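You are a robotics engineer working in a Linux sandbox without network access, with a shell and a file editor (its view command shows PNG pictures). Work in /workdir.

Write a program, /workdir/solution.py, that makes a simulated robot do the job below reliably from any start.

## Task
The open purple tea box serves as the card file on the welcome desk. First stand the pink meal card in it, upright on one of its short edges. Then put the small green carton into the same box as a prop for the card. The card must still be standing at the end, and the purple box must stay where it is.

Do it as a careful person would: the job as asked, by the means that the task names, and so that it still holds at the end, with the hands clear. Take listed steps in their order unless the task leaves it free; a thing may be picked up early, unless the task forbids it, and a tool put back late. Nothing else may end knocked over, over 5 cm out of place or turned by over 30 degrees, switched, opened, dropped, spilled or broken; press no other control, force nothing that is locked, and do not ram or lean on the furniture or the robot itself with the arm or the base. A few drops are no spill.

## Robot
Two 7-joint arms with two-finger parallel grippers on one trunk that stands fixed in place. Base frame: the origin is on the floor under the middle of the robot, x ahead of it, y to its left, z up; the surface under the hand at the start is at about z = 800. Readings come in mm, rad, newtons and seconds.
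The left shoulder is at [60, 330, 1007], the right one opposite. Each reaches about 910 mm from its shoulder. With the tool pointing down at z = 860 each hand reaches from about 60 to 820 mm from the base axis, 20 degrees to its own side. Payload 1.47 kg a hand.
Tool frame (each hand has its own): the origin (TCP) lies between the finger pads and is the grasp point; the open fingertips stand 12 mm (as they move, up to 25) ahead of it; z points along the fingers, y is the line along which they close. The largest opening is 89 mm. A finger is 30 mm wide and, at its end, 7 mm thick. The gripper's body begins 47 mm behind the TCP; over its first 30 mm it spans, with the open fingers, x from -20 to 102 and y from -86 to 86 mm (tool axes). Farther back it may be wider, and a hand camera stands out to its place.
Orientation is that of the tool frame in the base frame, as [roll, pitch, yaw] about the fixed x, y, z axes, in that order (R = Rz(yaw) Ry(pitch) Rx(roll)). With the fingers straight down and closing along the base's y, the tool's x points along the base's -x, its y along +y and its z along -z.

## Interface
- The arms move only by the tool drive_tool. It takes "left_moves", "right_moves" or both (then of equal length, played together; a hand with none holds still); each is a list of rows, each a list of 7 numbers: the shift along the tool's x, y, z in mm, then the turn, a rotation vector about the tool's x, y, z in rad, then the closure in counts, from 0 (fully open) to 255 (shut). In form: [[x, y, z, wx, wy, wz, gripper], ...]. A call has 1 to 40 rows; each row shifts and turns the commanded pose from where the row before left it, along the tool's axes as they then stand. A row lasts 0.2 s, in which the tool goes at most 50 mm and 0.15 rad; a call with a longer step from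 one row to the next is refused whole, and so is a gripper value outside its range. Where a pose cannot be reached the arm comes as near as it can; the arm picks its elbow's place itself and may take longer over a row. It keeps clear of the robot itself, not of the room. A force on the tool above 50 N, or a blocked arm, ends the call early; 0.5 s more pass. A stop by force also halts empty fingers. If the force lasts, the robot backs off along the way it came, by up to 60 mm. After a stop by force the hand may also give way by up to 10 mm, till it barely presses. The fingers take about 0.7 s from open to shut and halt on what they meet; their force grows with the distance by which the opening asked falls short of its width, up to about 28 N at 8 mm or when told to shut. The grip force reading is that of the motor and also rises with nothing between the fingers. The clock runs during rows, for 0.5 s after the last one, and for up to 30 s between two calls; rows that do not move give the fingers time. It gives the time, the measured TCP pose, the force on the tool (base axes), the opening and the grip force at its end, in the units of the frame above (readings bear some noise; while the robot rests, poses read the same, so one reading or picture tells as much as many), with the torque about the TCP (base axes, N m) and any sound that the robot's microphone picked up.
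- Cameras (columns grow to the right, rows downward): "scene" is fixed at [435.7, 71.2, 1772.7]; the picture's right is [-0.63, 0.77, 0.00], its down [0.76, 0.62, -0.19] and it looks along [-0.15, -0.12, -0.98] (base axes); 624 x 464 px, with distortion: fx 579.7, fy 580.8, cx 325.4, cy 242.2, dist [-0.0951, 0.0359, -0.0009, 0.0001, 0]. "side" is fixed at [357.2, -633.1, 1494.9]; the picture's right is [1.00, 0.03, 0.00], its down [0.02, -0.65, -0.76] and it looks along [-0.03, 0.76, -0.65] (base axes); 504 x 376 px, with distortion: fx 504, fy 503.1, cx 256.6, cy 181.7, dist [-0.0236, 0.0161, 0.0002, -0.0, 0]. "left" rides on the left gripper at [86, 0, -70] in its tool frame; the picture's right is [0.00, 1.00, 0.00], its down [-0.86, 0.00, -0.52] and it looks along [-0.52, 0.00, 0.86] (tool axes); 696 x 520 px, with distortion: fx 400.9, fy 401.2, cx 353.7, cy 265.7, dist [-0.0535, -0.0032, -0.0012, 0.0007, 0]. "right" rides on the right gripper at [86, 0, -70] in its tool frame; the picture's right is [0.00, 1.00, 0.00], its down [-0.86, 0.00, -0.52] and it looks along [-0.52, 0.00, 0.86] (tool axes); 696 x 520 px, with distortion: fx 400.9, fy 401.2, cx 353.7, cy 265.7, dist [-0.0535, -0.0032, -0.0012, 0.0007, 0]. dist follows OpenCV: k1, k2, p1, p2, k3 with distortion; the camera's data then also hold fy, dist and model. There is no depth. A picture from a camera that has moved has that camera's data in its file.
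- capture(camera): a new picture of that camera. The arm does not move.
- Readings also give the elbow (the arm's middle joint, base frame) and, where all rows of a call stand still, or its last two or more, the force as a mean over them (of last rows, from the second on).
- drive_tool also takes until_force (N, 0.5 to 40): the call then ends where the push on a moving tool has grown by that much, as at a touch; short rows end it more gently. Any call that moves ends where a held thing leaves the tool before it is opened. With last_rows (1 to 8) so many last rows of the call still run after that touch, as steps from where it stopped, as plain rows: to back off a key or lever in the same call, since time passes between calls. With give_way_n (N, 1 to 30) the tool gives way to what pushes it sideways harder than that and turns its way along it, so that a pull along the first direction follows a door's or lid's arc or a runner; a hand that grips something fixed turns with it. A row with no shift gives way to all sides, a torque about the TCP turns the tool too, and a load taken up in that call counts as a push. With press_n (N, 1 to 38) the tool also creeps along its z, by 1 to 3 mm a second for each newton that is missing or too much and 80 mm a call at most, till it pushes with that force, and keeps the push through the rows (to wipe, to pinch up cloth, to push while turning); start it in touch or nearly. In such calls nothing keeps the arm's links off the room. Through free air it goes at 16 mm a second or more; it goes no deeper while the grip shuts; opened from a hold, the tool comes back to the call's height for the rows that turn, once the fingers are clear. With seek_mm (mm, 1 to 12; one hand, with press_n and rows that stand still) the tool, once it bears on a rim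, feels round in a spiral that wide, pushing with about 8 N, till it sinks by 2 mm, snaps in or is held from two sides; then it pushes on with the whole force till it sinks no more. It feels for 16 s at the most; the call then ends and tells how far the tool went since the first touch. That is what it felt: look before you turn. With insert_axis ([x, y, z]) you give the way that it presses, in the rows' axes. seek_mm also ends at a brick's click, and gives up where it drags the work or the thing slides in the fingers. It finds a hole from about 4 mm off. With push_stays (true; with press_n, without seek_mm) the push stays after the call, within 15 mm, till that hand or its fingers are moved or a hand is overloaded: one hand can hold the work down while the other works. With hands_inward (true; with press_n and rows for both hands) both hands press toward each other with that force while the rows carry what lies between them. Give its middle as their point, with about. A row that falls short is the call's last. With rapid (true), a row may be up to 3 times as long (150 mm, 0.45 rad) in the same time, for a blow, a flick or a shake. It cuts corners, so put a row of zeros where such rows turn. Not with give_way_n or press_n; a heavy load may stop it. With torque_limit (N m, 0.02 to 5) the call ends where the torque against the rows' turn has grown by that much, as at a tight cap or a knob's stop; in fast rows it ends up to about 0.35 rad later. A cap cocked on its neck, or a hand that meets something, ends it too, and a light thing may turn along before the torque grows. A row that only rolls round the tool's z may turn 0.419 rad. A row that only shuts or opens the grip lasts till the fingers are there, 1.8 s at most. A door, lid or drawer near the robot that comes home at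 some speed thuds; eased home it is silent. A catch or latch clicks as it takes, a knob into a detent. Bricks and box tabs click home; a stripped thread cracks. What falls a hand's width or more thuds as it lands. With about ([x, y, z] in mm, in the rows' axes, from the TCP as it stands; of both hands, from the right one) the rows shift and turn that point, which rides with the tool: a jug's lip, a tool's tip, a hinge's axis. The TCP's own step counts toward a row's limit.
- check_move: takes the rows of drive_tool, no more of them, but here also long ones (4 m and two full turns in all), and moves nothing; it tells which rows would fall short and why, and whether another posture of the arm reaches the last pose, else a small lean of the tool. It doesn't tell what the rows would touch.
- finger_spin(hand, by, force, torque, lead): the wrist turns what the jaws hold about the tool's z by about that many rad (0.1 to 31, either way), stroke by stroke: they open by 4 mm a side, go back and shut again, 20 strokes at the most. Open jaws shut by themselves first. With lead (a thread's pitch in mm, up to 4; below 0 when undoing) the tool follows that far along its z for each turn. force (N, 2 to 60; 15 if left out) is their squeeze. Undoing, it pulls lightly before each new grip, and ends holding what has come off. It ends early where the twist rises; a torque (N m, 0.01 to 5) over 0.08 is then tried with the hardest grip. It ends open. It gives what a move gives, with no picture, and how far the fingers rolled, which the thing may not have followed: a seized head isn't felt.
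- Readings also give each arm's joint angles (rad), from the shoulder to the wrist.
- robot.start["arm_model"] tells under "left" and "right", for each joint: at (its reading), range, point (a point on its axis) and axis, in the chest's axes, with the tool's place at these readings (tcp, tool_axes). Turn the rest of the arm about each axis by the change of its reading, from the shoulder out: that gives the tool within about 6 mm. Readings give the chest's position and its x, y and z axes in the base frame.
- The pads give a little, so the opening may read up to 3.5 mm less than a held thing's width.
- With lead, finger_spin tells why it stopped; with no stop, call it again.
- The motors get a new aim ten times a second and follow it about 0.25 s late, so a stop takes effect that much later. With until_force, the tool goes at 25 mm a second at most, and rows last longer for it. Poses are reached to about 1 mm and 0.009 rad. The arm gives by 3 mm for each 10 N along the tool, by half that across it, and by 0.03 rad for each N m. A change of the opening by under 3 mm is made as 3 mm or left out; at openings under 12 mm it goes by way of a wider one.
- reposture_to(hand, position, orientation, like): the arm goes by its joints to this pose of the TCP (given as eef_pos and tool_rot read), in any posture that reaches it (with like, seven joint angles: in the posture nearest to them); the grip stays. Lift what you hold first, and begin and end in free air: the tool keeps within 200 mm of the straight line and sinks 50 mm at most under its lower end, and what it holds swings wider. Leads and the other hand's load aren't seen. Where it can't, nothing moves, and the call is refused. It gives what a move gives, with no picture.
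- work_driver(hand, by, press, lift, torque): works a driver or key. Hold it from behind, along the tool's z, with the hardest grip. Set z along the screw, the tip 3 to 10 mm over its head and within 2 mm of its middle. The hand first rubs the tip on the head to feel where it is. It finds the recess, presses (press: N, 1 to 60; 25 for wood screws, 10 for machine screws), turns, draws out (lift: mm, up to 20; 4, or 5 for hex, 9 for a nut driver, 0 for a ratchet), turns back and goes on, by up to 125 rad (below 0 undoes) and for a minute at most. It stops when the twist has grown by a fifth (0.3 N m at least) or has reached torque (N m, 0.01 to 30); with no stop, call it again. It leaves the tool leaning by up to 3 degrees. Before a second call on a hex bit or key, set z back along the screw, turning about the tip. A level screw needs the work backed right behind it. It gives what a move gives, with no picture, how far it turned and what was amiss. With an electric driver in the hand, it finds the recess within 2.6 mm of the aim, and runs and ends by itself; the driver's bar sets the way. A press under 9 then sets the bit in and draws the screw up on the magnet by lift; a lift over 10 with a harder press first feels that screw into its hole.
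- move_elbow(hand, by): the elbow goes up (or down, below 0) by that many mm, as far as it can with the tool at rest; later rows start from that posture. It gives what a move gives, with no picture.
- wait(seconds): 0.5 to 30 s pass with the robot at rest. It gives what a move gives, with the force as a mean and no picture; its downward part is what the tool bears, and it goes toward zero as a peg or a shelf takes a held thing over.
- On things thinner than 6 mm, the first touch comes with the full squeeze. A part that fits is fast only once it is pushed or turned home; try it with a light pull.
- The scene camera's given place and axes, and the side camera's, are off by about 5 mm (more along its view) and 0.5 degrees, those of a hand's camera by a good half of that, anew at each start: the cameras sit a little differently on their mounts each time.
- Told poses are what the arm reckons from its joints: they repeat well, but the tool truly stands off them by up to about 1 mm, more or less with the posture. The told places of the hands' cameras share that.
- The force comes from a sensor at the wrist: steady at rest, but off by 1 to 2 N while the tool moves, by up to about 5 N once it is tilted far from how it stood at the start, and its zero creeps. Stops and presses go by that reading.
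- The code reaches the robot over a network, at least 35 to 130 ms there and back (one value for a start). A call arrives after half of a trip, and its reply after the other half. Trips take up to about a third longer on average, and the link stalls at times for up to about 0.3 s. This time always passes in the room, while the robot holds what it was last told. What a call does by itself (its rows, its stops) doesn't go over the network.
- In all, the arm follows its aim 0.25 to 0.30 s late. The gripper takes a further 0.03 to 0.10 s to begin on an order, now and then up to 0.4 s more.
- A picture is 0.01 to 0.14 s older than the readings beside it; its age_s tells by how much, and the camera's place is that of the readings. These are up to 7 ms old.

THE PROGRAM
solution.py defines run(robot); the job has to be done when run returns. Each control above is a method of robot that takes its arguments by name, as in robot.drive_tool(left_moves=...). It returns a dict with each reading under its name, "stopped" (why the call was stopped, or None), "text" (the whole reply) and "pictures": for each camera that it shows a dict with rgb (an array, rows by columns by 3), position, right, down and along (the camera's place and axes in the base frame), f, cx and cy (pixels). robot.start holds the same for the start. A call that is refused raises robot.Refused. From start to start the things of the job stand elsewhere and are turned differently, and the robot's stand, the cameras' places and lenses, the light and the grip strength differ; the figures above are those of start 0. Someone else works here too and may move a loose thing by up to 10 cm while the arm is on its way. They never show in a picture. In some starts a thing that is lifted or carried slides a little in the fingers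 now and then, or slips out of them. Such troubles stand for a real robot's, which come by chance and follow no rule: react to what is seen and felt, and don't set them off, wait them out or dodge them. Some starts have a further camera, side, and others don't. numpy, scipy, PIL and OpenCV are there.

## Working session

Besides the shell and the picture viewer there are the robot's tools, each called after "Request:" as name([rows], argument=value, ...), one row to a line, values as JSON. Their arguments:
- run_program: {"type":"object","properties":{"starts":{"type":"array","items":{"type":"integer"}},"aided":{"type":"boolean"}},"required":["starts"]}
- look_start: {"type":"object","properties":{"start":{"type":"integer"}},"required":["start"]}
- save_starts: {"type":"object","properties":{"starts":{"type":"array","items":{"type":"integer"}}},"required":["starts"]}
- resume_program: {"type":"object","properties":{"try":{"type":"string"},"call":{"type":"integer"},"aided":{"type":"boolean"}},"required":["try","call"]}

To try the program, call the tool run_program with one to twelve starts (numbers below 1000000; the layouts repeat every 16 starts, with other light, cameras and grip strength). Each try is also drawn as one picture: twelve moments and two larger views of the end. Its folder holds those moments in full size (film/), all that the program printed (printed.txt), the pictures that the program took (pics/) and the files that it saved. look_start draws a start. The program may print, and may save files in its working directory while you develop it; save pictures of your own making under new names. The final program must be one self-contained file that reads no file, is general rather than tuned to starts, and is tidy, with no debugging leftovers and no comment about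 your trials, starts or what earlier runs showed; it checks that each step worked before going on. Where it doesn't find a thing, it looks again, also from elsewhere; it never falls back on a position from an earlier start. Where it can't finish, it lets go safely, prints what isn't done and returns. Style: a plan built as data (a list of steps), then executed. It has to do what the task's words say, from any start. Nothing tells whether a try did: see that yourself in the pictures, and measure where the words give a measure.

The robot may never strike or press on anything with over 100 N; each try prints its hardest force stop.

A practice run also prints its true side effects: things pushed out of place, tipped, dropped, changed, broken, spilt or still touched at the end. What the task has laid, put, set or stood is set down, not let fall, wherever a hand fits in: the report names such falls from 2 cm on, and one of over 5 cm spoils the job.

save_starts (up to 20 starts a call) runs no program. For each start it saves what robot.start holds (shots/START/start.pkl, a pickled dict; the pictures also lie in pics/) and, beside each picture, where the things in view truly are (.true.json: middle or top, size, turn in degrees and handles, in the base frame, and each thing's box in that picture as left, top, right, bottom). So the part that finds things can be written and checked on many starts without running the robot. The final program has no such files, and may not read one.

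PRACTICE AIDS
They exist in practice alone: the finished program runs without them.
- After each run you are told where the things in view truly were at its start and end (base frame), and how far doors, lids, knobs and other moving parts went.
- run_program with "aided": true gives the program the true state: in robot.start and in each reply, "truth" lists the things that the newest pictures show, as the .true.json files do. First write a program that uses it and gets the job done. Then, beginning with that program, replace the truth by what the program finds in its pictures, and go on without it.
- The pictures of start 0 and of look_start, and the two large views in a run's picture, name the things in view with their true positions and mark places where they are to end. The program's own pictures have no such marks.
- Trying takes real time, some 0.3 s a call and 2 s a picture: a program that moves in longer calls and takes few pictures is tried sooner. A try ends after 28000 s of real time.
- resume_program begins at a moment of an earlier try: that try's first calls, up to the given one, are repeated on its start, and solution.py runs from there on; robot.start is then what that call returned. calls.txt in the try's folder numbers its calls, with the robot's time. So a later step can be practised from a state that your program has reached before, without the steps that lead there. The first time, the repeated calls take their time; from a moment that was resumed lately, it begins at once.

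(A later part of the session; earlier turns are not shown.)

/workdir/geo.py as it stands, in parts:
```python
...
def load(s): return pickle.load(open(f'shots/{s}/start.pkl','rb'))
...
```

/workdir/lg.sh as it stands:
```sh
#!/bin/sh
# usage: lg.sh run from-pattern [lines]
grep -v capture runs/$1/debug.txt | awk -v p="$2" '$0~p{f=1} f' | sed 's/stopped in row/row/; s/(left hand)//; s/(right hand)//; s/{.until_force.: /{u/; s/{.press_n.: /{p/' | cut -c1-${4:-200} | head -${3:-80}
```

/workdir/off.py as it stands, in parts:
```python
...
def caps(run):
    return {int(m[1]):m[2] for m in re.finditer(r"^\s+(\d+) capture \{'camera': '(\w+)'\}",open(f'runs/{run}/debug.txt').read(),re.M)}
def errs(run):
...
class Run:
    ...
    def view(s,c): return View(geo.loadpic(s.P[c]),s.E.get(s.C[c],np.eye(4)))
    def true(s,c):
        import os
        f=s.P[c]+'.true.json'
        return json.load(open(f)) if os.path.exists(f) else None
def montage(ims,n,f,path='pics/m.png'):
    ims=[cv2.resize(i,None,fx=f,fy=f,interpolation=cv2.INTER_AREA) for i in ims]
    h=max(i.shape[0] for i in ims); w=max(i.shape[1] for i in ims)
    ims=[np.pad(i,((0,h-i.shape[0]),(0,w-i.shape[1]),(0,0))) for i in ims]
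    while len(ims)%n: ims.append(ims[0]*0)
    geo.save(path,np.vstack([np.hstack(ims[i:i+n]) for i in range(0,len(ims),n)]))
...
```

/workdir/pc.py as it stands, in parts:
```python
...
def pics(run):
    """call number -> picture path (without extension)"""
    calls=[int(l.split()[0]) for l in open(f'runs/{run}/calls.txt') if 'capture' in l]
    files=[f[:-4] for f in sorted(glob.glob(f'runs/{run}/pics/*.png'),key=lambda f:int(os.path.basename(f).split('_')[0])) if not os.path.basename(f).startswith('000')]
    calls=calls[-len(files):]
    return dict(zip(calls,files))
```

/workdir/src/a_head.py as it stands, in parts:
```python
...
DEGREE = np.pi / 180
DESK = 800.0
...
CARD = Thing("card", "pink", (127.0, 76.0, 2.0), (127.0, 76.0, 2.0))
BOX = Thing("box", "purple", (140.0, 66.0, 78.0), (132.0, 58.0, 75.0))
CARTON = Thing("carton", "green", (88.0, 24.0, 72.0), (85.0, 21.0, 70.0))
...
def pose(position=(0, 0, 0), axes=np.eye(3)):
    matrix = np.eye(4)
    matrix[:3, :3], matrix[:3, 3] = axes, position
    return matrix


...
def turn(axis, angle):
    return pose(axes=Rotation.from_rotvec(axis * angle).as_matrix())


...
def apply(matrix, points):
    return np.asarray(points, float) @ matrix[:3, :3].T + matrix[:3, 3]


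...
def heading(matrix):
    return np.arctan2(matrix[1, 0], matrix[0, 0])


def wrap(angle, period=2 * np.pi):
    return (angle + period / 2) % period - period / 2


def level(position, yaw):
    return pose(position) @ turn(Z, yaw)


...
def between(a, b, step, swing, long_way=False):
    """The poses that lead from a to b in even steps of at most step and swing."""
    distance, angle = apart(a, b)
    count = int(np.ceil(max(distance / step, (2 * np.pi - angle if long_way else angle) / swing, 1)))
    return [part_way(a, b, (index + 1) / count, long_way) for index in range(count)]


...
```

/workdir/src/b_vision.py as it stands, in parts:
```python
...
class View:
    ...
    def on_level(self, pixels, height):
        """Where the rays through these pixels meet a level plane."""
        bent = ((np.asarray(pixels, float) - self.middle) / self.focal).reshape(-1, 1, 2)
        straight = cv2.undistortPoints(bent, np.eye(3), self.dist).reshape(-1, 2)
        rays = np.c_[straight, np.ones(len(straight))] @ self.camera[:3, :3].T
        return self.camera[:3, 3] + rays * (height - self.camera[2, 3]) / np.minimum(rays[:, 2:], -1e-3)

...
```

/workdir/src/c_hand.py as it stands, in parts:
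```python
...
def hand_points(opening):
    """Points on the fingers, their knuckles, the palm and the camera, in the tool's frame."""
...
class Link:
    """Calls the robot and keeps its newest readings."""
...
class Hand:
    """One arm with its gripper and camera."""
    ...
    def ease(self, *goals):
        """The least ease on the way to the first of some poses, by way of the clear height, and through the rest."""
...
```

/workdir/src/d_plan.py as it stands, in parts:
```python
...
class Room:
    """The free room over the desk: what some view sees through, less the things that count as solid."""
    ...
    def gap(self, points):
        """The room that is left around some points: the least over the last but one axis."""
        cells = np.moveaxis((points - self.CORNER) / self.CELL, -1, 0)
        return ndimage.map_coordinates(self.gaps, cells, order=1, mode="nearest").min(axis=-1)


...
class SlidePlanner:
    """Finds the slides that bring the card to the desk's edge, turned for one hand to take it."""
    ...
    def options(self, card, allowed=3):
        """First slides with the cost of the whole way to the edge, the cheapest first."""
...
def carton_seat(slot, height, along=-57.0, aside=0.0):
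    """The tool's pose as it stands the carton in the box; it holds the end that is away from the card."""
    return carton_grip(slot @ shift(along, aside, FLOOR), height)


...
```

```bash
cd /workdir && ./lg.sh 038_start31 "STEP bring" 90 220 | tail -75
```

```text
    150 l 13  t 164.0 [542.5, 80.5, 1024.5] w 88.8 F [0.1, 0.0, -0.4] el 1264 
  locate card [525.5  73.8 836.6] [  0.1  35.8 -93.3]  (51.3s)
    155 l 14  t 170.8 [299.6, 471.0, 1117.5] w 88.8 F [0.7, 0.0, -0.6] el 1121 
    156 l 1  t 171.6 [300.4, 469.2, 1121.0] w 88.8 F [0.3, 0.2, -0.6] el 1124 
    158 r 15  t 175.4 [453.4, 72.7, 1007.0] w 24.8 F [-0.4, 0.1, -0.3] el 1269 
    160 r 3  t 176.7 [453.4, 72.7, 913.5] w 24.8 F [-0.5, 0.0, 0.3] el 1260 
      fit card [526.1  73.8 836.6] [ -1.   35.8 -93.3] [[156.0, 78.0, 0.0]] True
  confirm card [526.1  73.8 836.6] [ -1.   35.8 -93.3]  (0.0s)
    163 r 3  t 178.0 [452.9, 72.2, 857.0] w 24.8 F [-0.4, -0.2, 0.0] el 1248 
    164 r 4 {u2} t 179.4 [452.2, 73.5, 843.6] w 24.8 F [-0.2, 0.0, 0.4] el 1244 
    165 r 27 {u2} t 185.7 [549.8, 39.7, 844.5] w 24.8 F [0.0, 0.1, 0.3] el 1210 row 27 : TOUCH
TROUBLE the fingers met something as they pushed the card off its support
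    167 r 7  t 187.8 [549.3, 39.0, 1004.2] w 24.8 F [-0.1, 0.3, -0.2] el 1235 
    169 r 15  t 191.4 [299.0, -471.3, 1118.1] w 88.3 F [-0.3, 0.1, -0.2] el 1218 
    170 r 1  t 192.3 [300.5, -469.4, 1120.4] w 88.3 F [-0.3, 0.5, 0.3] el 1221 
STEP bring the card within grasp call 170 real 418
  best_seat left [ 3.8  0.  -1.   0. ] (0.9s)
  best_seat right [ 5.9  0.  -1.   0. ] (0.7s)
    172 l 12  t 197.1 [517.5, 58.9, 1026.7] w 88.8 F [0.3, 0.5, -0.3] el 1242 
    173 l 1  t 197.9 [519.1, 61.4, 1023.9] w 88.8 F [0.2, -0.7, -0.4] el 1242 
    176 l 13  t 201.2 [577.1, 54.4, 1024.7] w 88.8 F [0.3, 0.1, -0.6] el 1235 
  locate card [560.2  66.9 811.1] [ -0.   10.5 -86.4]  (22.9s)
    181 l 20  t 209.2 [633.5, 65.7, 1005.3] w 24.8 F [0.5, -0.1, 0.1] el 1171 
    183 l 3  t 210.6 [630.8, 61.4, 939.1] w 24.8 F [-0.4, -0.6, 3.6] el 1156 row 3 : the force on the tool passed its limit at 190 N (the readings are from after the stop)
TROUBLE the left hand did not arrive: row 3 : the force on the tool passed its limit at 190 N (the readings are from after the stop); the commanded pose is now the measured one
    185 l 3  t 211.8 [630.9, 63.1, 1004.2] w 24.8 F [0.5, 0.2, -0.7] el 1169 
    187 l 14  t 216.0 [301.5, 470.8, 1117.6] w 88.3 F [0.8, 0.1, -0.5] el 1154 
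    188 l 1  t 216.8 [299.4, 470.1, 1119.7] w 88.3 F [0.0, 0.4, -0.4] el 1156 
STEP bring the card within grasp call 188 real 486
  best_seat left [10.3  0.  -1.   3.1] (0.9s)
  best_seat right [11.3  0.  -1.   0. ] (0.8s)
    190 l 13  t 222.6 [553.0, 56.0, 1025.5] w 88.3 F [0.6, 0.6, -0.2] el 1246 
    193 l 9  t 225.9 [546.4, 59.1, 1025.0] w 88.3 F [0.5, 0.2, -0.4] el 1232 
  locate card [559.2  66.1 811.8] [ -3.3 -10.8  93.8]  (29.0s)
    198 l 2  t 231.5 [486.4, 56.7, 1005.2] w 25.6 F [0.3, 0.0, 0.2] el 1254 
    200 l 3  t 232.8 [486.0, 56.2, 912.1] w 25.6 F [0.6, 0.1, -0.4] el 1239 
      fit card [561.6  66.8 812.1] [ -3.4 -10.8  93.9] [[117.0, 111.0, 0.0]] True
  confirm card [561.6  66.8 812.1] [ -3.4 -10.8  93.9]  (0.0s)
    203 l 4  t 234.3 [486.1, 55.2, 842.9] w 25.6 F [0.2, 0.0, -0.1] el 1217 
    204 l 4 {u2} t 235.7 [486.8, 56.0, 829.5] w 25.6 F [0.3, 0.1, -0.9] el 1212 
    205 l 26 {u2} t 241.5 [589.4, 35.8, 829.7] w 25.2 F [0.4, 0.4, 0.0] el 1160 
    206 l 3  t 242.7 [589.9, 36.6, 860.4] w 25.6 F [0.5, 0.1, -0.1] el 1173 
  slide_card left 25.0 [486.7  56.1 829.2] [-180.     0.  -176.8] way [ 97.9 -20.5   0. ] swing 0 cost 61.9 (49.5s)
    208 l 6  t 244.7 [590.6, 36.9, 1005.0] w 25.6 F [1.0, 0.1, -0.4] el 1205 
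    210 l 1  t 246.1 [599.7, 47.4, 1025.3] w 88.8 F [0.7, -0.1, -0.2] el 1202 
    213 l 1  t 247.0 [572.3, 68.8, 1025.0] w 88.8 F [0.2, 0.2, -0.6] el 1227 
    216 l 9  t 249.5 [581.2, 62.1, 1024.7] w 88.8 F [0.3, 0.1, -0.6] el 1233 
  locate card [590.3  68.2 801. ] [ 0.   0.  94.7]  (15.9s)
    221 l 9  t 254.9 [603.2, 68.5, 1005.3] w 24.8 F [0.3, -0.4, -0.1] el 1205 
    223 l 3  t 256.1 [603.7, 68.9, 911.7] w 24.8 F [0.3, 0.3, 0.2] el 1189 
      fit card [589.8  66.9 801. ] [ 0.   0.  94.9] [[234.0, 138.0, 0.0]] True
  confirm card [589.8  66.9 801. ] [ 0.   0.  94.9]  (0.0s)
    226 l 4  t 257.8 [603.7, 68.4, 841.2] w 24.8 F [0.4, 0.3, 0.1] el 1165 
    227 l 6 {u3} t 259.5 [603.9, 67.8, 827.8] w 24.8 F [0.4, -0.1, 0.4] el 1159 row 6 : TOUCH
    228 l 40 {p8} t 268.1 [427.1, 49.4, 827.4] w 24.8 F [4.5, 1.2, 9.0] el 1223 
    229 l 14 {p8} t 271.4 [356.1, 41.8, 827.4] w 24.8 F [3.5, 0.4, 7.8] el 1239 
    230 l 3  t 272.6 [354.0, 43.9, 852.9] w 24.8 F [0.4, 0.1, 0.0] el 1243 
  slide_card left 25.0 [603.3  68.2 827.3] [180.   0. 180.] way [-237.6  -22.9    0. ] swing 0 cost 31.3 (88.1s)
    232 l 7  t 274.7 [353.4, 43.2, 1005.8] w 24.8 F [0.8, 0.1, -0.5] el 1251 
    234 l 1  t 276.1 [327.4, 39.8, 1024.8] w 88.8 F [0.5, -0.1, -0.1] el 1251 
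    237 l 13  t 279.4 [353.2, 21.7, 1024.9] w 88.8 F [0.4, 0.0, -0.5] el 1293 
  locate card [355.3  37.5 801. ] [ 0.   0.  81.2]  (16.2s)
    242 l 11  t 285.4 [355.6, 37.2, 1004.7] w 88.8 F [0.8, 0.5, -0.7] el 1298 
    244 l 3  t 286.8 [355.0, 37.6, 912.0] w 88.8 F [0.6, 0.4, 0.2] el 1302 
      fit card [354.9  37.6 801. ] [ 0.   0.  81.2] [[240.0, 138.0, 0.0]] True
  confirm card [354.9  37.6 801. ] [ 0.   0.  81.2]  (0.0s)
    247 l 5  t 288.5 [355.2, 37.1, 828.7] w 88.8 F [0.6, 0.0, -0.4] el 1296 
    248 l 7 {u3} t 290.3 [354.5, 36.7, 814.6] w 88.8 F [0.2, 0.3, 0.0] el 1293 row 6 : TOUCH
    249 l 22 {p6} t 295.3 [328.9, 80.3, 814.3] w 89.2 F [1.2, -1.6, 5.1] el 1302 
    250 l 3  t 296.5 [326.8, 81.9, 841.6] w 88.8 F [0.5, 0.0, -0.2] el 1302 
  slide_card left 88.8 [355.3  37.5 814.5] [180.    0.   -8.8] way [-27.7  42.8   0. ] swing -47 cost 1.3 (40.5s)
    252 l 7  t 298.5 [327.5, 81.7, 1004.7] w 88.8 F [0.3, 0.2, -0.6] el 1288 
    254 l 1  t 299.4 [337.0, 67.0, 1024.8] w 88.8 F [0.8, 0.4, 0.3] el 1294 
    257 l 13  t 302.7 [318.3, 66.3, 1024.5] w 88.8 F [0.8, 0.2, -0.4] el 1272 
  locate card [329.5  76.  801. ] [ 0.  0. 31.]  (15.2s)
```

View /workdir/runs/038_start31/film.png

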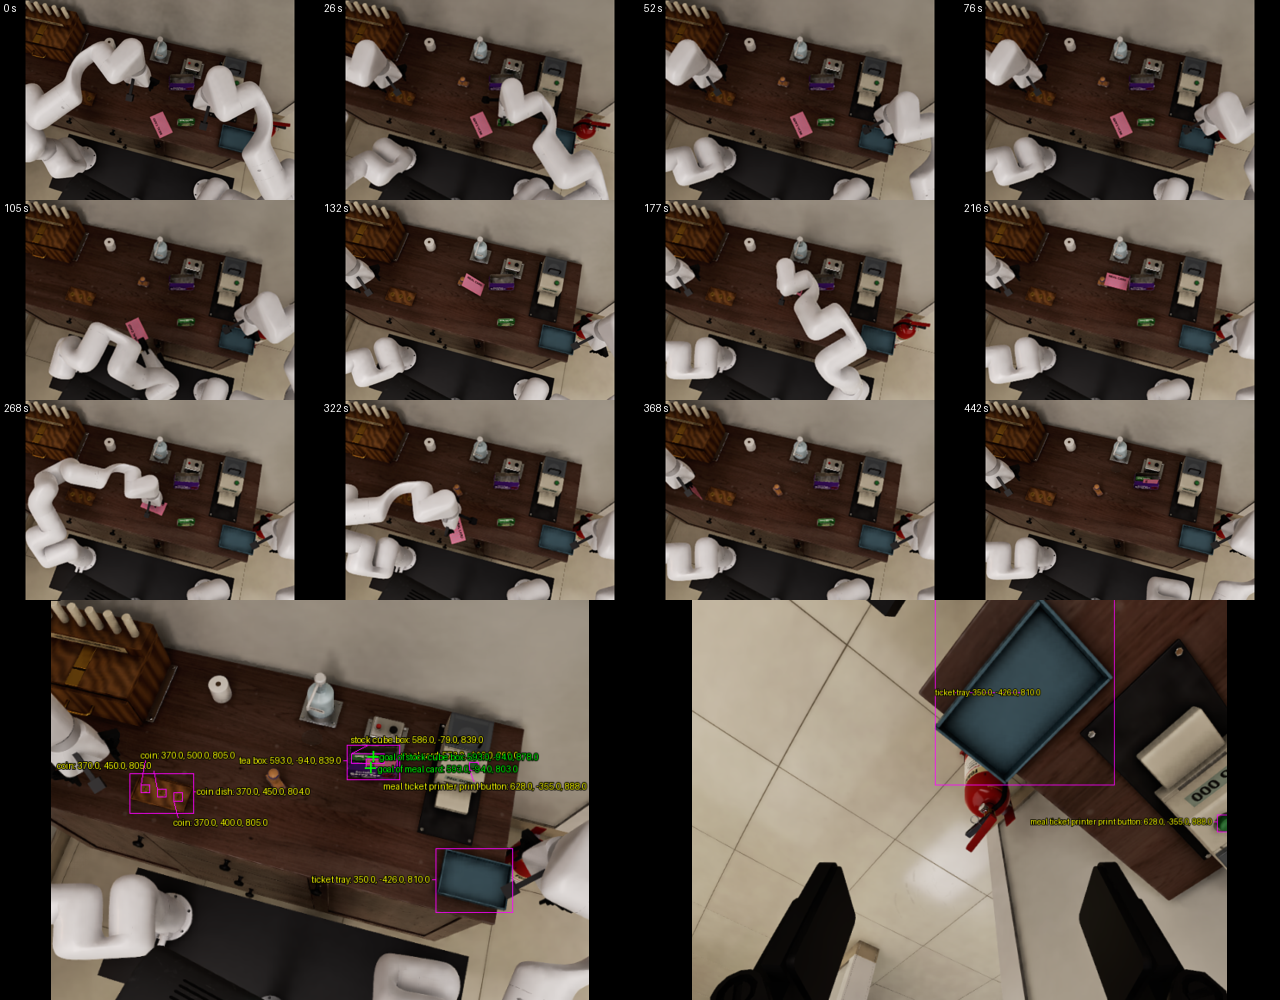

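```bash
cd /workdir && grep -n "capture\|locate\|reposture" runs/038_start31/debug.txt | head -24; ls runs/038_start31/pics | head -30; cat mv.py pc.py
```

```text
1:    127 capture {'camera': 'scene'}
2:    128 capture {'camera': 'side'}
5:    133 capture {'camera': 'scene'}
6:    134 capture {'camera': 'side'}
9:    137 capture {'camera': 'right'}
11:    140 capture {'camera': 'right'}
20:    141 capture {'camera': 'scene'}
21:    142 capture {'camera': 'side'}
24:    145 reposture_to {'hand': 'right', 'position': [300.9, -470.8, 1119.7], 'orientation': [3.136, 0.002, 2.276], 'like': [0.7097065095866519, -0.9847748110763377, -0.6215373745511611, 2.125890894087305, -0.529324700518881, 1.8531529664545534, -2.108261105790701]}
26:    148 capture {'camera': 'left'}
28:    151 capture {'camera': 'left'}
29:  locate card [525.5  73.8 836.6] [  0.1  35.8 -93.3]  (51.3s)
30:    152 capture {'camera': 'scene'}
31:    153 capture {'camera': 'side'}
36:    161 capture {'camera': 'right'}
51:    174 capture {'camera': 'left'}
53:    177 capture {'camera': 'left'}
54:  locate card [560.2  66.9 811.1] [ -0.   10.5 -86.4]  (22.9s)
55:    178 capture {'camera': 'scene'}
56:    179 capture {'camera': 'side'}
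67:    191 capture {'camera': 'left'}
69:    194 capture {'camera': 'left'}
70:  locate card [559.2  66.1 811.8] [ -3.3 -10.8  93.8]  (29.0s)
71:    195 capture {'camera': 'scene'}
146_scene.json
146_scene.png
147_side.json
147_side.png
152_scene.json
152_scene.png
153_side.json
153_side.png
156_right.json
156_right.png
160_right.json
160_right.png
161_scene.json
161_scene.png
162_side.json
162_side.png
169_left.json
169_left.png
172_left.json
172_left.png
173_scene.json
173_scene.png
174_side.json
174_side.png
183_right.json
183_right.png
198_left.json
198_left.png
201_left.json
201_left.png
"""python mv.py RUN scale cols call call ..."""
from off import *
import sys
P=pc.pics(sys.argv[1]); montage([geo.gam(geo.loadpic(P[int(c)])['rgb'],.75) for c in sys.argv[4:]],int(sys.argv[3]),float(sys.argv[2]))
import glob,re,os
def pics(run):
    """call number -> picture path (without extension)"""
    calls=[int(l.split()[0]) for l in open(f'runs/{run}/calls.txt') if 'capture' in l]
    files=[f[:-4] for f in sorted(glob.glob(f'runs/{run}/pics/*.png'),key=lambda f:int(os.path.basename(f).split('_')[0])) if not os.path.basename(f).startswith('000')]
    calls=calls[-len(files):]
    return dict(zip(calls,files))
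```

```bash
cd /workdir && python mv.py 038_start31 0.62 3 141 148 151 152 174 177
```

```text
(no output)
```

View /workdir/pics/m.png

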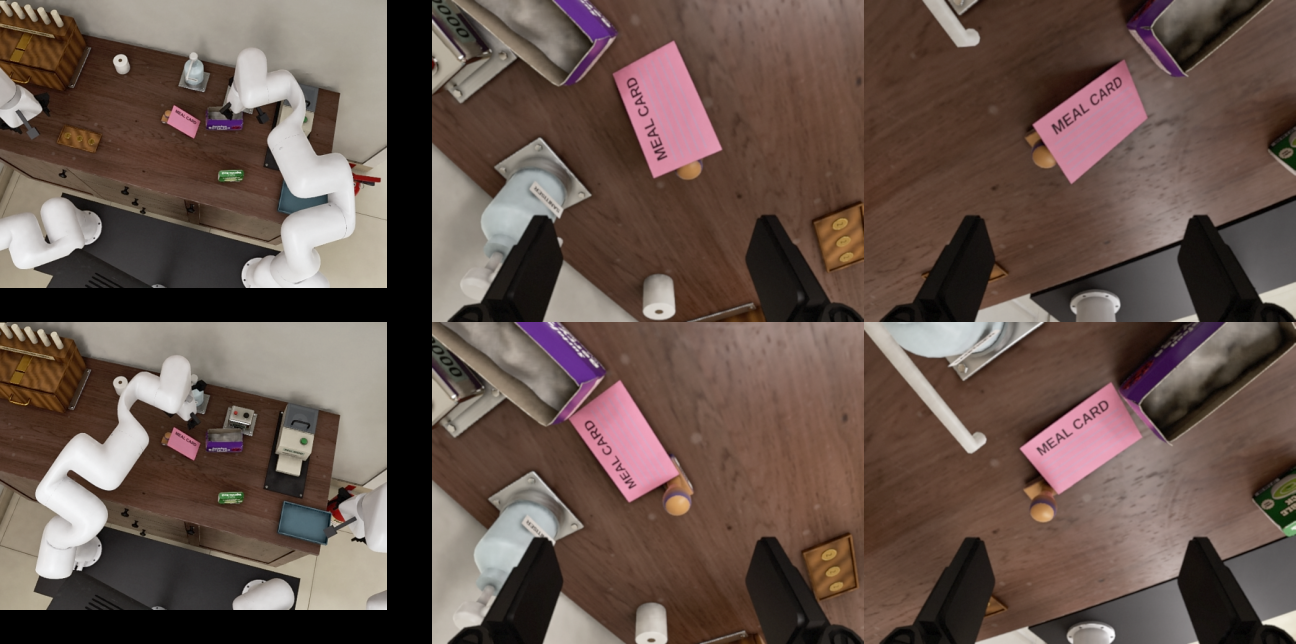

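```bash
cd /workdir && cat > t14.py <<'EOF'
from off import *
import glob
R=Run.__new__(Run); R.P=pc.pics('038_start31'); R.C=caps('038_start31'); R.E=errs('036_start31')
def ray(v,px):
    p=v.on_level([px],800)[0]; o=v.camera[:3,3]; d=p-o; return o,d/np.linalg.norm(d)
def tri(rs):
    A=sum(np.eye(3)-np.outer(d,d) for o,d in rs); b=sum((np.eye(3)-np.outer(d,d))@o for o,d in rs); return np.linalg.solve(A,b)
a=ray(R.view(151),((968-864)/.62,38/.62)); b=ray(R.view(177),((976-864)/.62,(441-322)/.62))
print(tri([a,b]),a,b)
for s in range(16):
    T={}
    for f in glob.glob(f'shots/{s}/pics/*.true.json'):
        for t in json.load(open(f)):
            T[t['name']]=t
    g=lambda n:(T[n].get('centre') or T[n].get('middle')) if n in T else None
    print(s,[ (n[:5],g(n)) for n in ('sanitiser pump','tea box','rubber stamp','meal card','stock cube box')])
print(T.keys()); print(T.get('sanitiser pump'))
EOF
python t14.py
```

```text
[640.2  91.7 956.3] (array([ 618.7,   37.9, 1091.6]), array([ 0.1,  0.4, -0.9])) (array([ 653.9,   12.8, 1092. ]), array([-0.1,  0.5, -0.9]))Traceback (most recent call last):
  File "/workdir/t14.py", line 14, in <module>
    T[t['name']]=t
      ~^^^^^^^^
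TypeError: string indices must be integers, not 'str'
```

```bash
cd /workdir && ls shots/3/pics; python - <<'EOF'
import json,glob
for s in range(16):
    T={}
    for f in glob.glob(f'shots/{s}/pics/*.true.json'):
        d=json.load(open(f))
        L=d if isinstance(d,list) else next(v for v in d.values() if isinstance(v,list))
        for t in L:
            if 'centre' in t: T[t['name']]=t
    print(s,[(n[:5],[round(x) for x in T[n]['centre']]) for n in ('sanitiser pump','tea box','rubber stamp','meal card','stock cube box') if n in T])
print(T.keys()); print(T.get('sanitiser pump'))
EOF
```

```text
000_left.json
000_left.png
000_left.true.json
000_right.json
000_right.png
000_right.true.json
000_scene.json
000_scene.png
000_scene.true.json
000_side.json
000_side.png
000_side.true.json
0 [('sanit', [714, 40, 964]), ('tea b', [531, 0, 839]), ('rubbe', [492, 180, 839]), ('meal ', [316, 28, 801]), ('stock', [459, -173, 836])]
1 [('sanit', [714, 40, 964]), ('tea b', [595, 54, 839]), ('rubbe', [530, 314, 839]), ('meal ', [336, 91, 801]), ('stock', [385, -20, 836])]
2 [('sanit', [714, 90, 964]), ('tea b', [527, 102, 839]), ('rubbe', [530, 311, 839]), ('meal ', [404, 126, 801]), ('stock', [458, -122, 836])]
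3 [('sanit', [764, 140, 964]), ('tea b', [562, 28, 839]), ('rubbe', [580, 251, 839]), ('meal ', [376, 58, 801]), ('stock', [494, -159, 836])]
4 [('sanit', [764, 90, 964]), ('tea b', [540, 130, 839]), ('rubbe', [580, 283, 839]), ('meal ', [392, 149, 801]), ('stock', [521, -123, 836])]
5 [('sanit', [714, 90, 964]), ('tea b', [574, 107, 839]), ('rubbe', [530, 360, 839]), ('meal ', [380, 171, 801]), ('stock', [439, -19, 836])]
6 [('tea b', [526, 120, 839]), ('rubbe', [580, 241, 839]), ('meal ', [392, 227, 801]), ('stock', [446, -45, 836])]
7 [('sanit', [714, -10, 964]), ('tea b', [525, 68, 839]), ('rubbe', [530, 211, 839]), ('meal ', [293, 99, 801]), ('stock', [437, -53, 836])]
8 [('sanit', [714, 90, 964]), ('tea b', [429, 12, 839]), ('rubbe', [530, 277, 839]), ('meal ', [287, 40, 801]), ('stock', [319, -116, 836])]
9 [('sanit', [714, 90, 964]), ('tea b', [576, -28, 839]), ('rubbe', [530, 160, 839]), ('meal ', [294, 116, 801]), ('stock', [387, -142, 836])]
10 [('sanit', [764, 40, 964]), ('tea b', [533, -140, 839]), ('rubbe', [580, 97, 839]), ('meal ', [353, -3, 801]), ('stock', [441, -191, 836])]
11 [('sanit', [764, 90, 964]), ('tea b', [606, 31, 839]), ('rubbe', [580, 295, 839]), ('meal ', [370, 223, 801]), ('stock', [493, -21, 836])]
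12 [('sanit', [764, 40, 964]), ('tea b', [567, -85, 839]), ('rubbe', [580, 147, 839]), ('meal ', [455, 135, 801]), ('stock', [519, -241, 836])]
13 [('sanit', [714, 90, 964]), ('tea b', [569, 114, 839]), ('rubbe', [530, 325, 839]), ('meal ', [374, 254, 801]), ('stock', [487, -5, 836])]
14 [('sanit', [714, 90, 964]), ('tea b', [556, -48, 839]), ('rubbe', [530, 193, 839]), ('meal ', [402, 138, 801]), ('stock', [417, -201, 836])]
15 [('sanit', [714, 90, 964]), ('tea b', [578, -70, 839]), ('rubbe', [530, 134, 839]), ('meal ', [330, -22, 801]), ('stock', [366, -145, 836])]
dict_keys(['meal card', 'stock cube box', 'tea box', 'rubber stamp', 'ticket tray', 'meal ticket printer print button', 'sanitiser pump', 'meal ticket printer lid', 'coin', 'guest counter count button', 'sanitiser bottle', 'guest counter reset button', 'coin dish'])
{'name': 'sanitiser pump', 'centre': [714.0, 90.0, 964.0], 'handles': [[730.0, 90.0, 975.0]], 'moves': 'slides', 'axis': [0.0, 0.0, -1.0], 'now': -0.0, 'shut_open': [0.0, 13.0], 'box': [309, 466, 341, 544]}
```

```bash
cd /workdir && cat > t14.py <<'EOF'
from off import *
import glob
def truths(s):
    T={}
    for f in glob.glob(f'shots/{s}/pics/*.true.json'):
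        d=json.load(open(f))
        L=d if isinstance(d,list) else next(v for v in d.values() if isinstance(v,list))
        for t in L:
            if 'centre' in t: T[t['name']]=t
    return T
if __name__=='__main__':
  for s in range(16):
    T=truths(s)
    if 'sanitiser pump' not in T: continue
    p=np.array(T['sanitiser pump']['centre']); b=T['tea box']; box=level(b['centre'],b['yaw']*DEGREE)
    noz=np.array([[p[0]-d,p[1]] for d in range(0,80,3)])
    out=[]
    for e in (0,np.pi):
        t=carton_seat(box@turn(Z,e),72); P=apply(t,hand_points(29))[:,:2]
        hull=cv2.convexHull(np.float32(P))
        out.append(round(-max(cv2.pointPolygonTest(hull,tuple(map(float,q)),True) for q in noz)))
    print(s,b['centre'],b['yaw'],out)
EOF
python t14.py; grep -n "passed its limit" runs/0[23]*/debug.txt | cut -c1-190
```

```text
0 [531.0, 0.0, 839.0] 35.0 [109, -6]
1 [595.0, 54.0, 839.0] 179.0 [-43, 41]
2 [527.0, 102.0, 839.0] -72.0 [78, 43]
3 [562.0, 28.0, 839.0] -94.0 [79, 145]
4 [540.0, 130.0, 839.0] 112.0 [70, 125]
5 [574.0, 107.0, 839.0] 70.0 [24, 17]
7 [525.0, 68.0, 839.0] 127.0 [15, 129]
8 [429.0, 12.0, 839.0] -22.0 [199, 127]
9 [576.0, -28.0, 839.0] 112.0 [108, 50]
10 [533.0, -140.0, 839.0] -82.0 [149, 211]
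11 [606.0, 31.0, 839.0] -104.0 [12, 82]
12 [567.0, -85.0, 839.0] -104.0 [63, 158]
13 [569.0, 114.0, 839.0] -178.0 [-26, 66]
14 [556.0, -48.0, 839.0] 63.0 [159, 15]
15 [578.0, -70.0, 839.0] -75.0 [70, 153]
runs/027_start9/debug.txt:83:    93 l 40 {'press_n': 6} t 93.5 [293.5, 116.1, 814.1] w 88.8 F [0.1, 0.0, 0.1] el 1302 stopped in row 6 (left hand): the force on the tool passed its limit at 
runs/036_start30/debug.txt:91:    104 l 3  t 99.6 [324.5, 186.2, 815.0] w 88.8 F [0.2, 1.0, -0.4] el 1286 stopped in row 1 (left hand): the force on the tool passed its limit at 50 N (the re
runs/038_start31/debug.txt:58:    183 l 3  t 210.6 [630.8, 61.4, 939.1] w 24.8 F [-0.4, -0.6, 3.6] el 1156 stopped in row 3 (left hand): the force on the tool passed its limit at 190 N (the 
runs/038_start31/debug.txt:59:TROUBLE the left hand did not arrive: stopped in row 3 (left hand): the force on the tool passed its limit at 190 N (the readings are from after the stop); the 
```

```bash
cd /workdir && cat > t15.py <<'EOF'
from off import *
import pickle,sys
from t14 import truths
TH={t.name:t for t in (CARD,BOX,CARTON)}
def state(run,step,k=0):
    S=pickle.load(open(f'runs/{run}/states.pkl','rb'))
    c,d=[(c,pickle.loads(b)) for c,b in S.items() if pickle.loads(b)['step']==step][k]
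    d['places']={TH[n]:p for n,p in d['places'].items()}
    return c,d
def hmap(room):
    b=room.gaps<=0
    h=(b*np.arange(1,41)).max(axis=2)
    im=cv2.applyColorMap(np.uint8(h*6.3),cv2.COLORMAP_TURBO)[...,::-1].copy()
    im[h==0]=255
    return im[::-1,::-1]
def sl(room,z):
    k=int(round((z-DESK-3)/6)); g=np.uint8(np.clip(room.gaps[:,:,k]*8,0,255)); im=np.dstack([g,g,g]); im[room.gaps[:,:,k]<=0]=(255,0,0)
    return im[::-1,::-1].copy()
if __name__=='__main__':
  ims=[]
  for run in sys.argv[1:]:
    R=Run(run); c,d=state(run,'bring the card within grasp')
    hand=[k for k in R.C if k<=c and R.C[k] in('left','right')][-3:]; wide=[k for k in R.C if k<10 and R.C[k] in('scene','side')]
    room=Room([R.view(k) for k in hand+wide],d['edge'],d['places'],())
    T=truths(int(run.split('start')[1])%16); p=T['sanitiser pump']['centre']
    for z in (820,875,956):
        im=cv2.resize(sl(room,z),None,fx=3,fy=3,interpolation=cv2.INTER_NEAREST)
        px=lambda x,y:(int((160.5-(y+480)/6)*3),int((111.5-(x-180)/6)*3))
        if z>900: cv2.line(im,px(p[0]-75,p[1]),px(p[0],p[1]),(0,0,255),1)
        ims.append(im)
    print(run,len(wide),room.gap(np.array([[p[0]-72,p[1],956.]])))
  montage(ims,3,0.9)
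EOF
python t15.py 036_start16 036_start30 036_start31 036_start26
```

```text
036_start16 4 0.9999999999999858
036_start30 4 0.0
036_start31 4 3.0
036_start26 4 0.9999999999999858
```

View /workdir/pics/m.png

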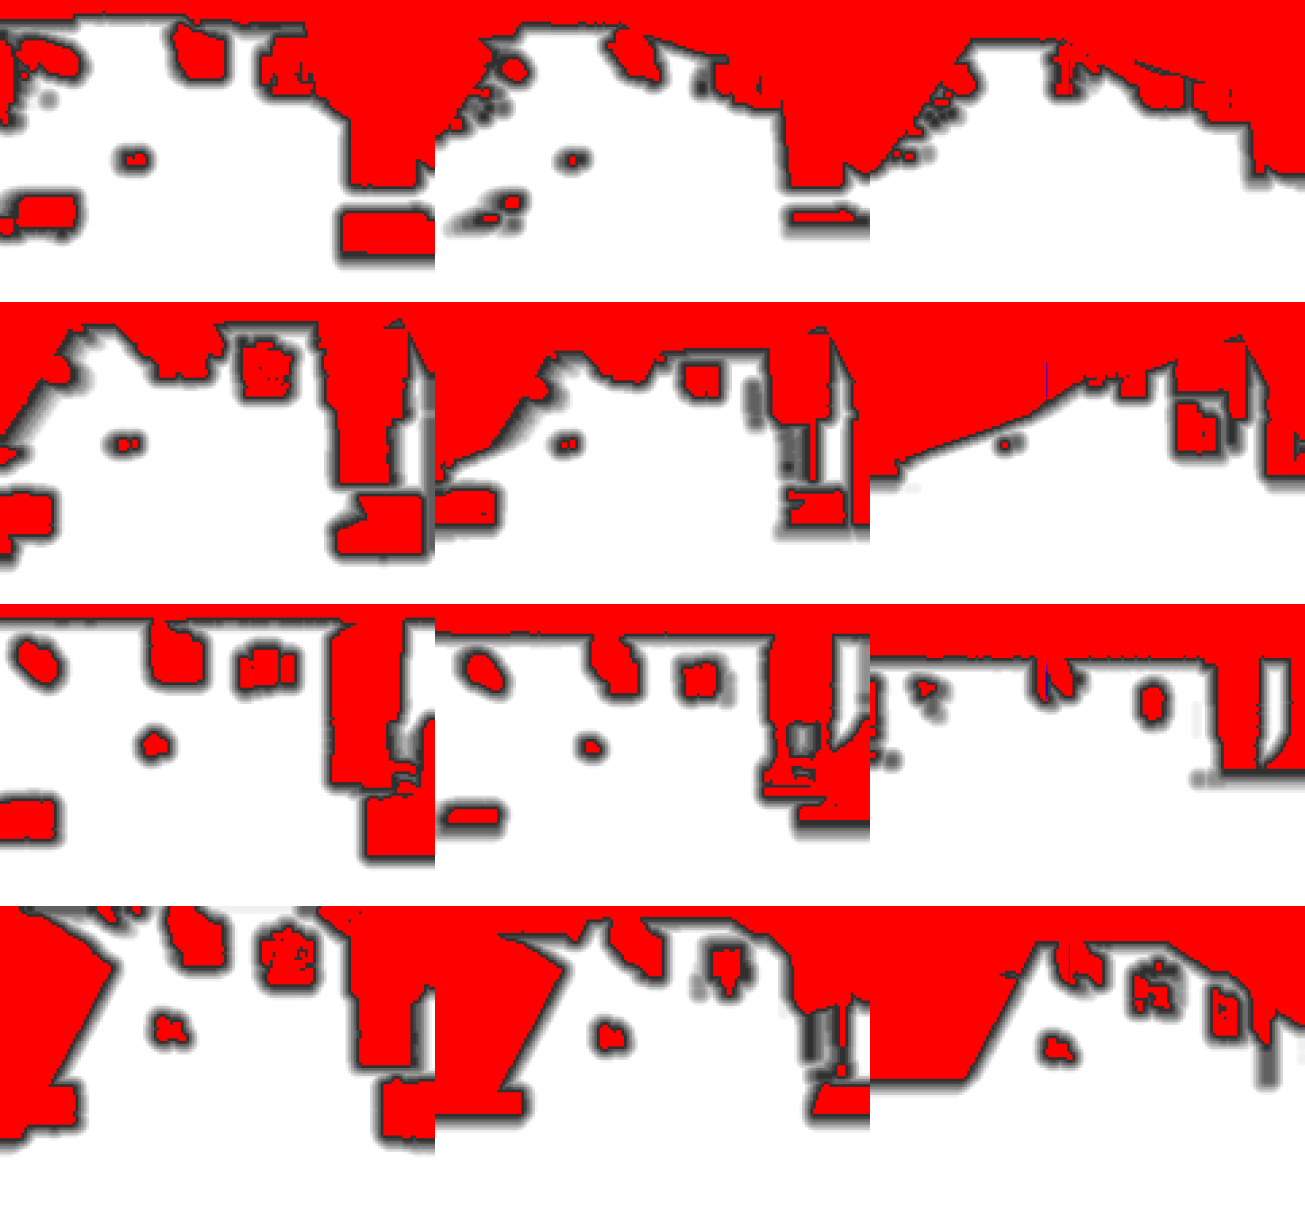

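```bash
cd /workdir && cat > t16.py <<'EOF'
from t15 import *
R=Run.__new__(Run); R.P=pc.pics('038_start31'); R.C=caps('038_start31'); R.E=errs('036_start31')
S=pickle.load(open('runs/036_start31/states.pkl','rb')); d=pickle.loads(S[126]); places={TH[n]:p for n,p in d['places'].items()}
class Rb: pass
rb=Rb(); rb.start=pickle.load(open('shots/15/start.pkl','rb')); link=Link(rb); hands=[Hand(link,'left'),Hand(link,'right')]
E=lambda p,a:pose(p,Rotation.from_euler('xyz',a,degrees=True).as_matrix())
ims=[]
for card,vs in ((E([525.5,73.8,836.6],[.1,35.8,-93.3]),(140,148,151,152,153)),(E([525.5,73.8,836.6],[.1,35.8,-93.3]),(140,148,151,133,134))):
    places[CARD]=card
    room=Room([R.view(k) for k in vs],d['edge'],places,(BOX,CARTON))
    P=SlidePlanner(room,d['edge'],hands,hands[0],[])
    for c,s in P.options(card):
        if s.hand is hands[0]:
            g=min(room.gap(apply(p,hand_points(25))) for p in between(s.start,s.end,10,1))
            print(round(c,1),s.start[:3,3],round(np.degrees(wrap(heading(s.start)+np.pi))),s.way,'hand gap',round(g),[round(h.ease(s.start,s.end),2) for h in hands])
    print()
    ims+=[cv2.resize(sl(room,z),None,fx=3,fy=3,interpolation=cv2.INTER_NEAREST) for z in (820,875,930)]
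montage(ims,3,.9)
EOF
python t16.py
```

```text
26.5 [452.3  72.1 842.6] -3 [ 94.9 -31.5   0. ] hand gap 1 [np.float64(0.32), np.float64(0.29)]
29.8 [598.   63.5 842.7] -3 [-97.9 -20.2   0. ] hand gap 8 [np.float64(0.22), np.float64(0.22)]
30.0 [597.4  53.6 842.7] -3 [-97.9 -20.2   0. ] hand gap 4 [np.float64(0.24), np.float64(0.21)]
33.1 [452.3  72.1 842.6] 177 [ 94.9 -31.5   0. ] hand gap 0 [np.float64(0.91), np.float64(0.82)]
41.2 [598.   63.5 842.7] 177 [-97.9 -20.2   0. ] hand gap 0 [np.float64(0.89), np.float64(0.28)]
42.7 [597.4  53.6 842.7] 177 [-97.9 -20.2   0. ] hand gap 0 [np.float64(0.87), np.float64(0.37)]
47.1 [451.7  62.1 842.6] -3 [ 94.9 -31.5   0. ] hand gap -7 [np.float64(0.34), np.float64(0.27)]
47.1 [451.7  62.1 842.6] 177 [ 94.9 -31.5   0. ] hand gap -7 [np.float64(0.92), np.float64(0.84)]

26.5 [452.3  72.1 842.6] -3 [ 94.9 -31.5   0. ] hand gap 1 [np.float64(0.32), np.float64(0.29)]
29.8 [598.   63.5 842.7] -3 [-97.9 -20.2   0. ] hand gap 8 [np.float64(0.22), np.float64(0.22)]
29.9 [597.4  53.6 842.7] -3 [-97.9 -20.2   0. ] hand gap 4 [np.float64(0.24), np.float64(0.21)]
32.2 [452.3  72.1 842.6] 177 [ 94.9 -31.5   0. ] hand gap 0 [np.float64(0.91), np.float64(0.82)]
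40.7 [598.   63.5 842.7] 177 [-97.9 -20.2   0. ] hand gap 0 [np.float64(0.89), np.float64(0.28)]
42.2 [597.4  53.6 842.7] 177 [-97.9 -20.2   0. ] hand gap 0 [np.float64(0.87), np.float64(0.37)]
47.1 [451.7  62.1 842.6] -3 [ 94.9 -31.5   0. ] hand gap -7 [np.float64(0.34), np.float64(0.27)]
47.1 [451.7  62.1 842.6] 177 [ 94.9 -31.5   0. ] hand gap -7 [np.float64(0.92), np.float64(0.84)]
```

View /workdir/pics/m.png

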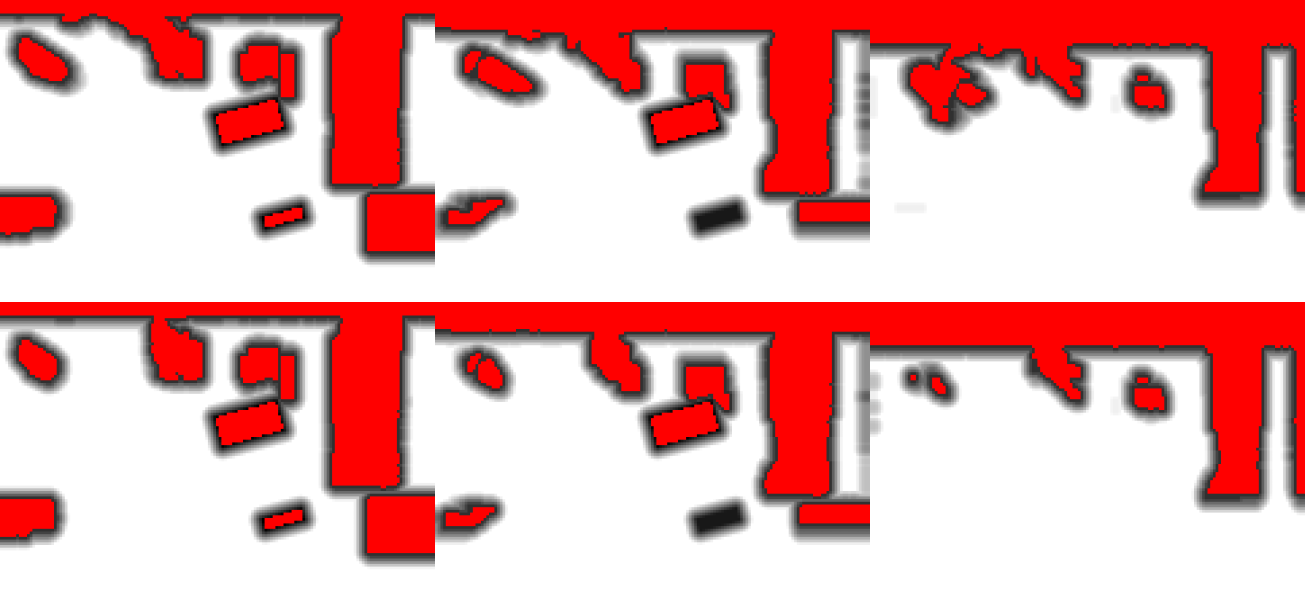

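```bash
cd /workdir && ls runs | awk -F_ '{print $1}' | uniq -c | tr '\n' ' '; echo; for f in runs/0{1,2,3}*/debug.txt; do if grep -q "card has slipped" $f; then echo "== $f"; grep -v capture $f | grep -B1 -A25 "card has slipped" | grep -E "slipped|locate card|SABOT|insp|^ +[0-9]+ [lr] .* w (0|-0)\.[0-9] " | cut -c1-150 | head -8; fi; done
```

```text
      1 002       1 003       1 004       1 005       1 006       1 007       1 008       1 009       1 010       1 011       1 012       6 013       1 014       1 015       1 016       1 017       1 018       4 019       1 020       4 021       1 022       1 023       1 024       1 025       1 026       4 027       1 028       1 029       1 030       1 031       1 032       1 033       1 034       1 035       8 036       1 037       1 038 
== runs/030_start8/debug.txt
    148 l 8  t 139.9 [415.9, 2.4, 1026.0] w 0.0 F [-0.5, 0.1, 0.8] el 1297 
TROUBLE the card has slipped out of the left hand
  inspect_box None inside False TRUE [435.0, 183.0, 801.0] -177.0 tilt 0 carton TRUE [319.0, -116.0, 836.0] 33.0 tilt 0 (14.1s)
  locate card [435.  183.3 801. ] [   0.     0.  -177.4] TRUE [435.0, 183.0, 801.0] -177.0 tilt 0 (18.6s)
    227 l 8  t 220.6 [408.7, 21.0, 1027.8] w 0.0 F [-0.6, 0.6, 0.1] el 1301 stopped in row 8 (left hand): the held thing left the tool
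TROUBLE the card has slipped out of the left hand
  inspect_box None inside False TRUE [385.0, 69.0, 862.0] -95.0 tilt 79 carton TRUE [319.0, -116.0, 836.0] 33.0 tilt 0 (14.9s)
== runs/031_start8/debug.txt
    332 l 8  t 332.9 [394.5, 56.0, 1031.7] w 0.0 F [-0.5, -0.3, -0.2] el 1304 stopped in row 7 (left hand): the held thing left the tool
TROUBLE the card has slipped out of the left hand
  inspect_box None inside False  carton  (19.3s)
  locate card [479.3 120.5 801. ] [  0.    0.  127.3]  (17.3s)
    467 l 16  t 484.5 [321.8, 237.0, 1055.2] w 0.0 F [0.1, -0.6, 0.1] el 1265 stopped in row 16 (left hand): the held thing left the tool
TROUBLE the card has slipped out of the left hand
  inspect_box None inside False  carton  (19.3s)
== runs/036_start31/debug.txt
    126 l 34  t 126.4 [516.3, 24.5, 1033.3] w 0.0 F [0.3, 0.1, -0.4] el 1290 stopped in row 21 (left hand): the held thing left the tool
TROUBLE the card has slipped out of the left hand
  inspect_box None inside False  carton  (40.1s)
  locate card [525.6  73.7 836.5] [  0.1  35.8 -93.3]  (37.4s)
    434 l 34  t 449.1 [508.6, 37.1, 1034.3] w 0.0 F [0.0, 0.1, -0.1] el 1293 stopped in row 20 (left hand): the held thing left the tool
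TROUBLE the card has slipped out of the left hand
  inspect_box None inside False  carton  (46.1s)
  locate card [485.6   7.  801. ] [ 0.  0. 99.]  (16.5s)
```

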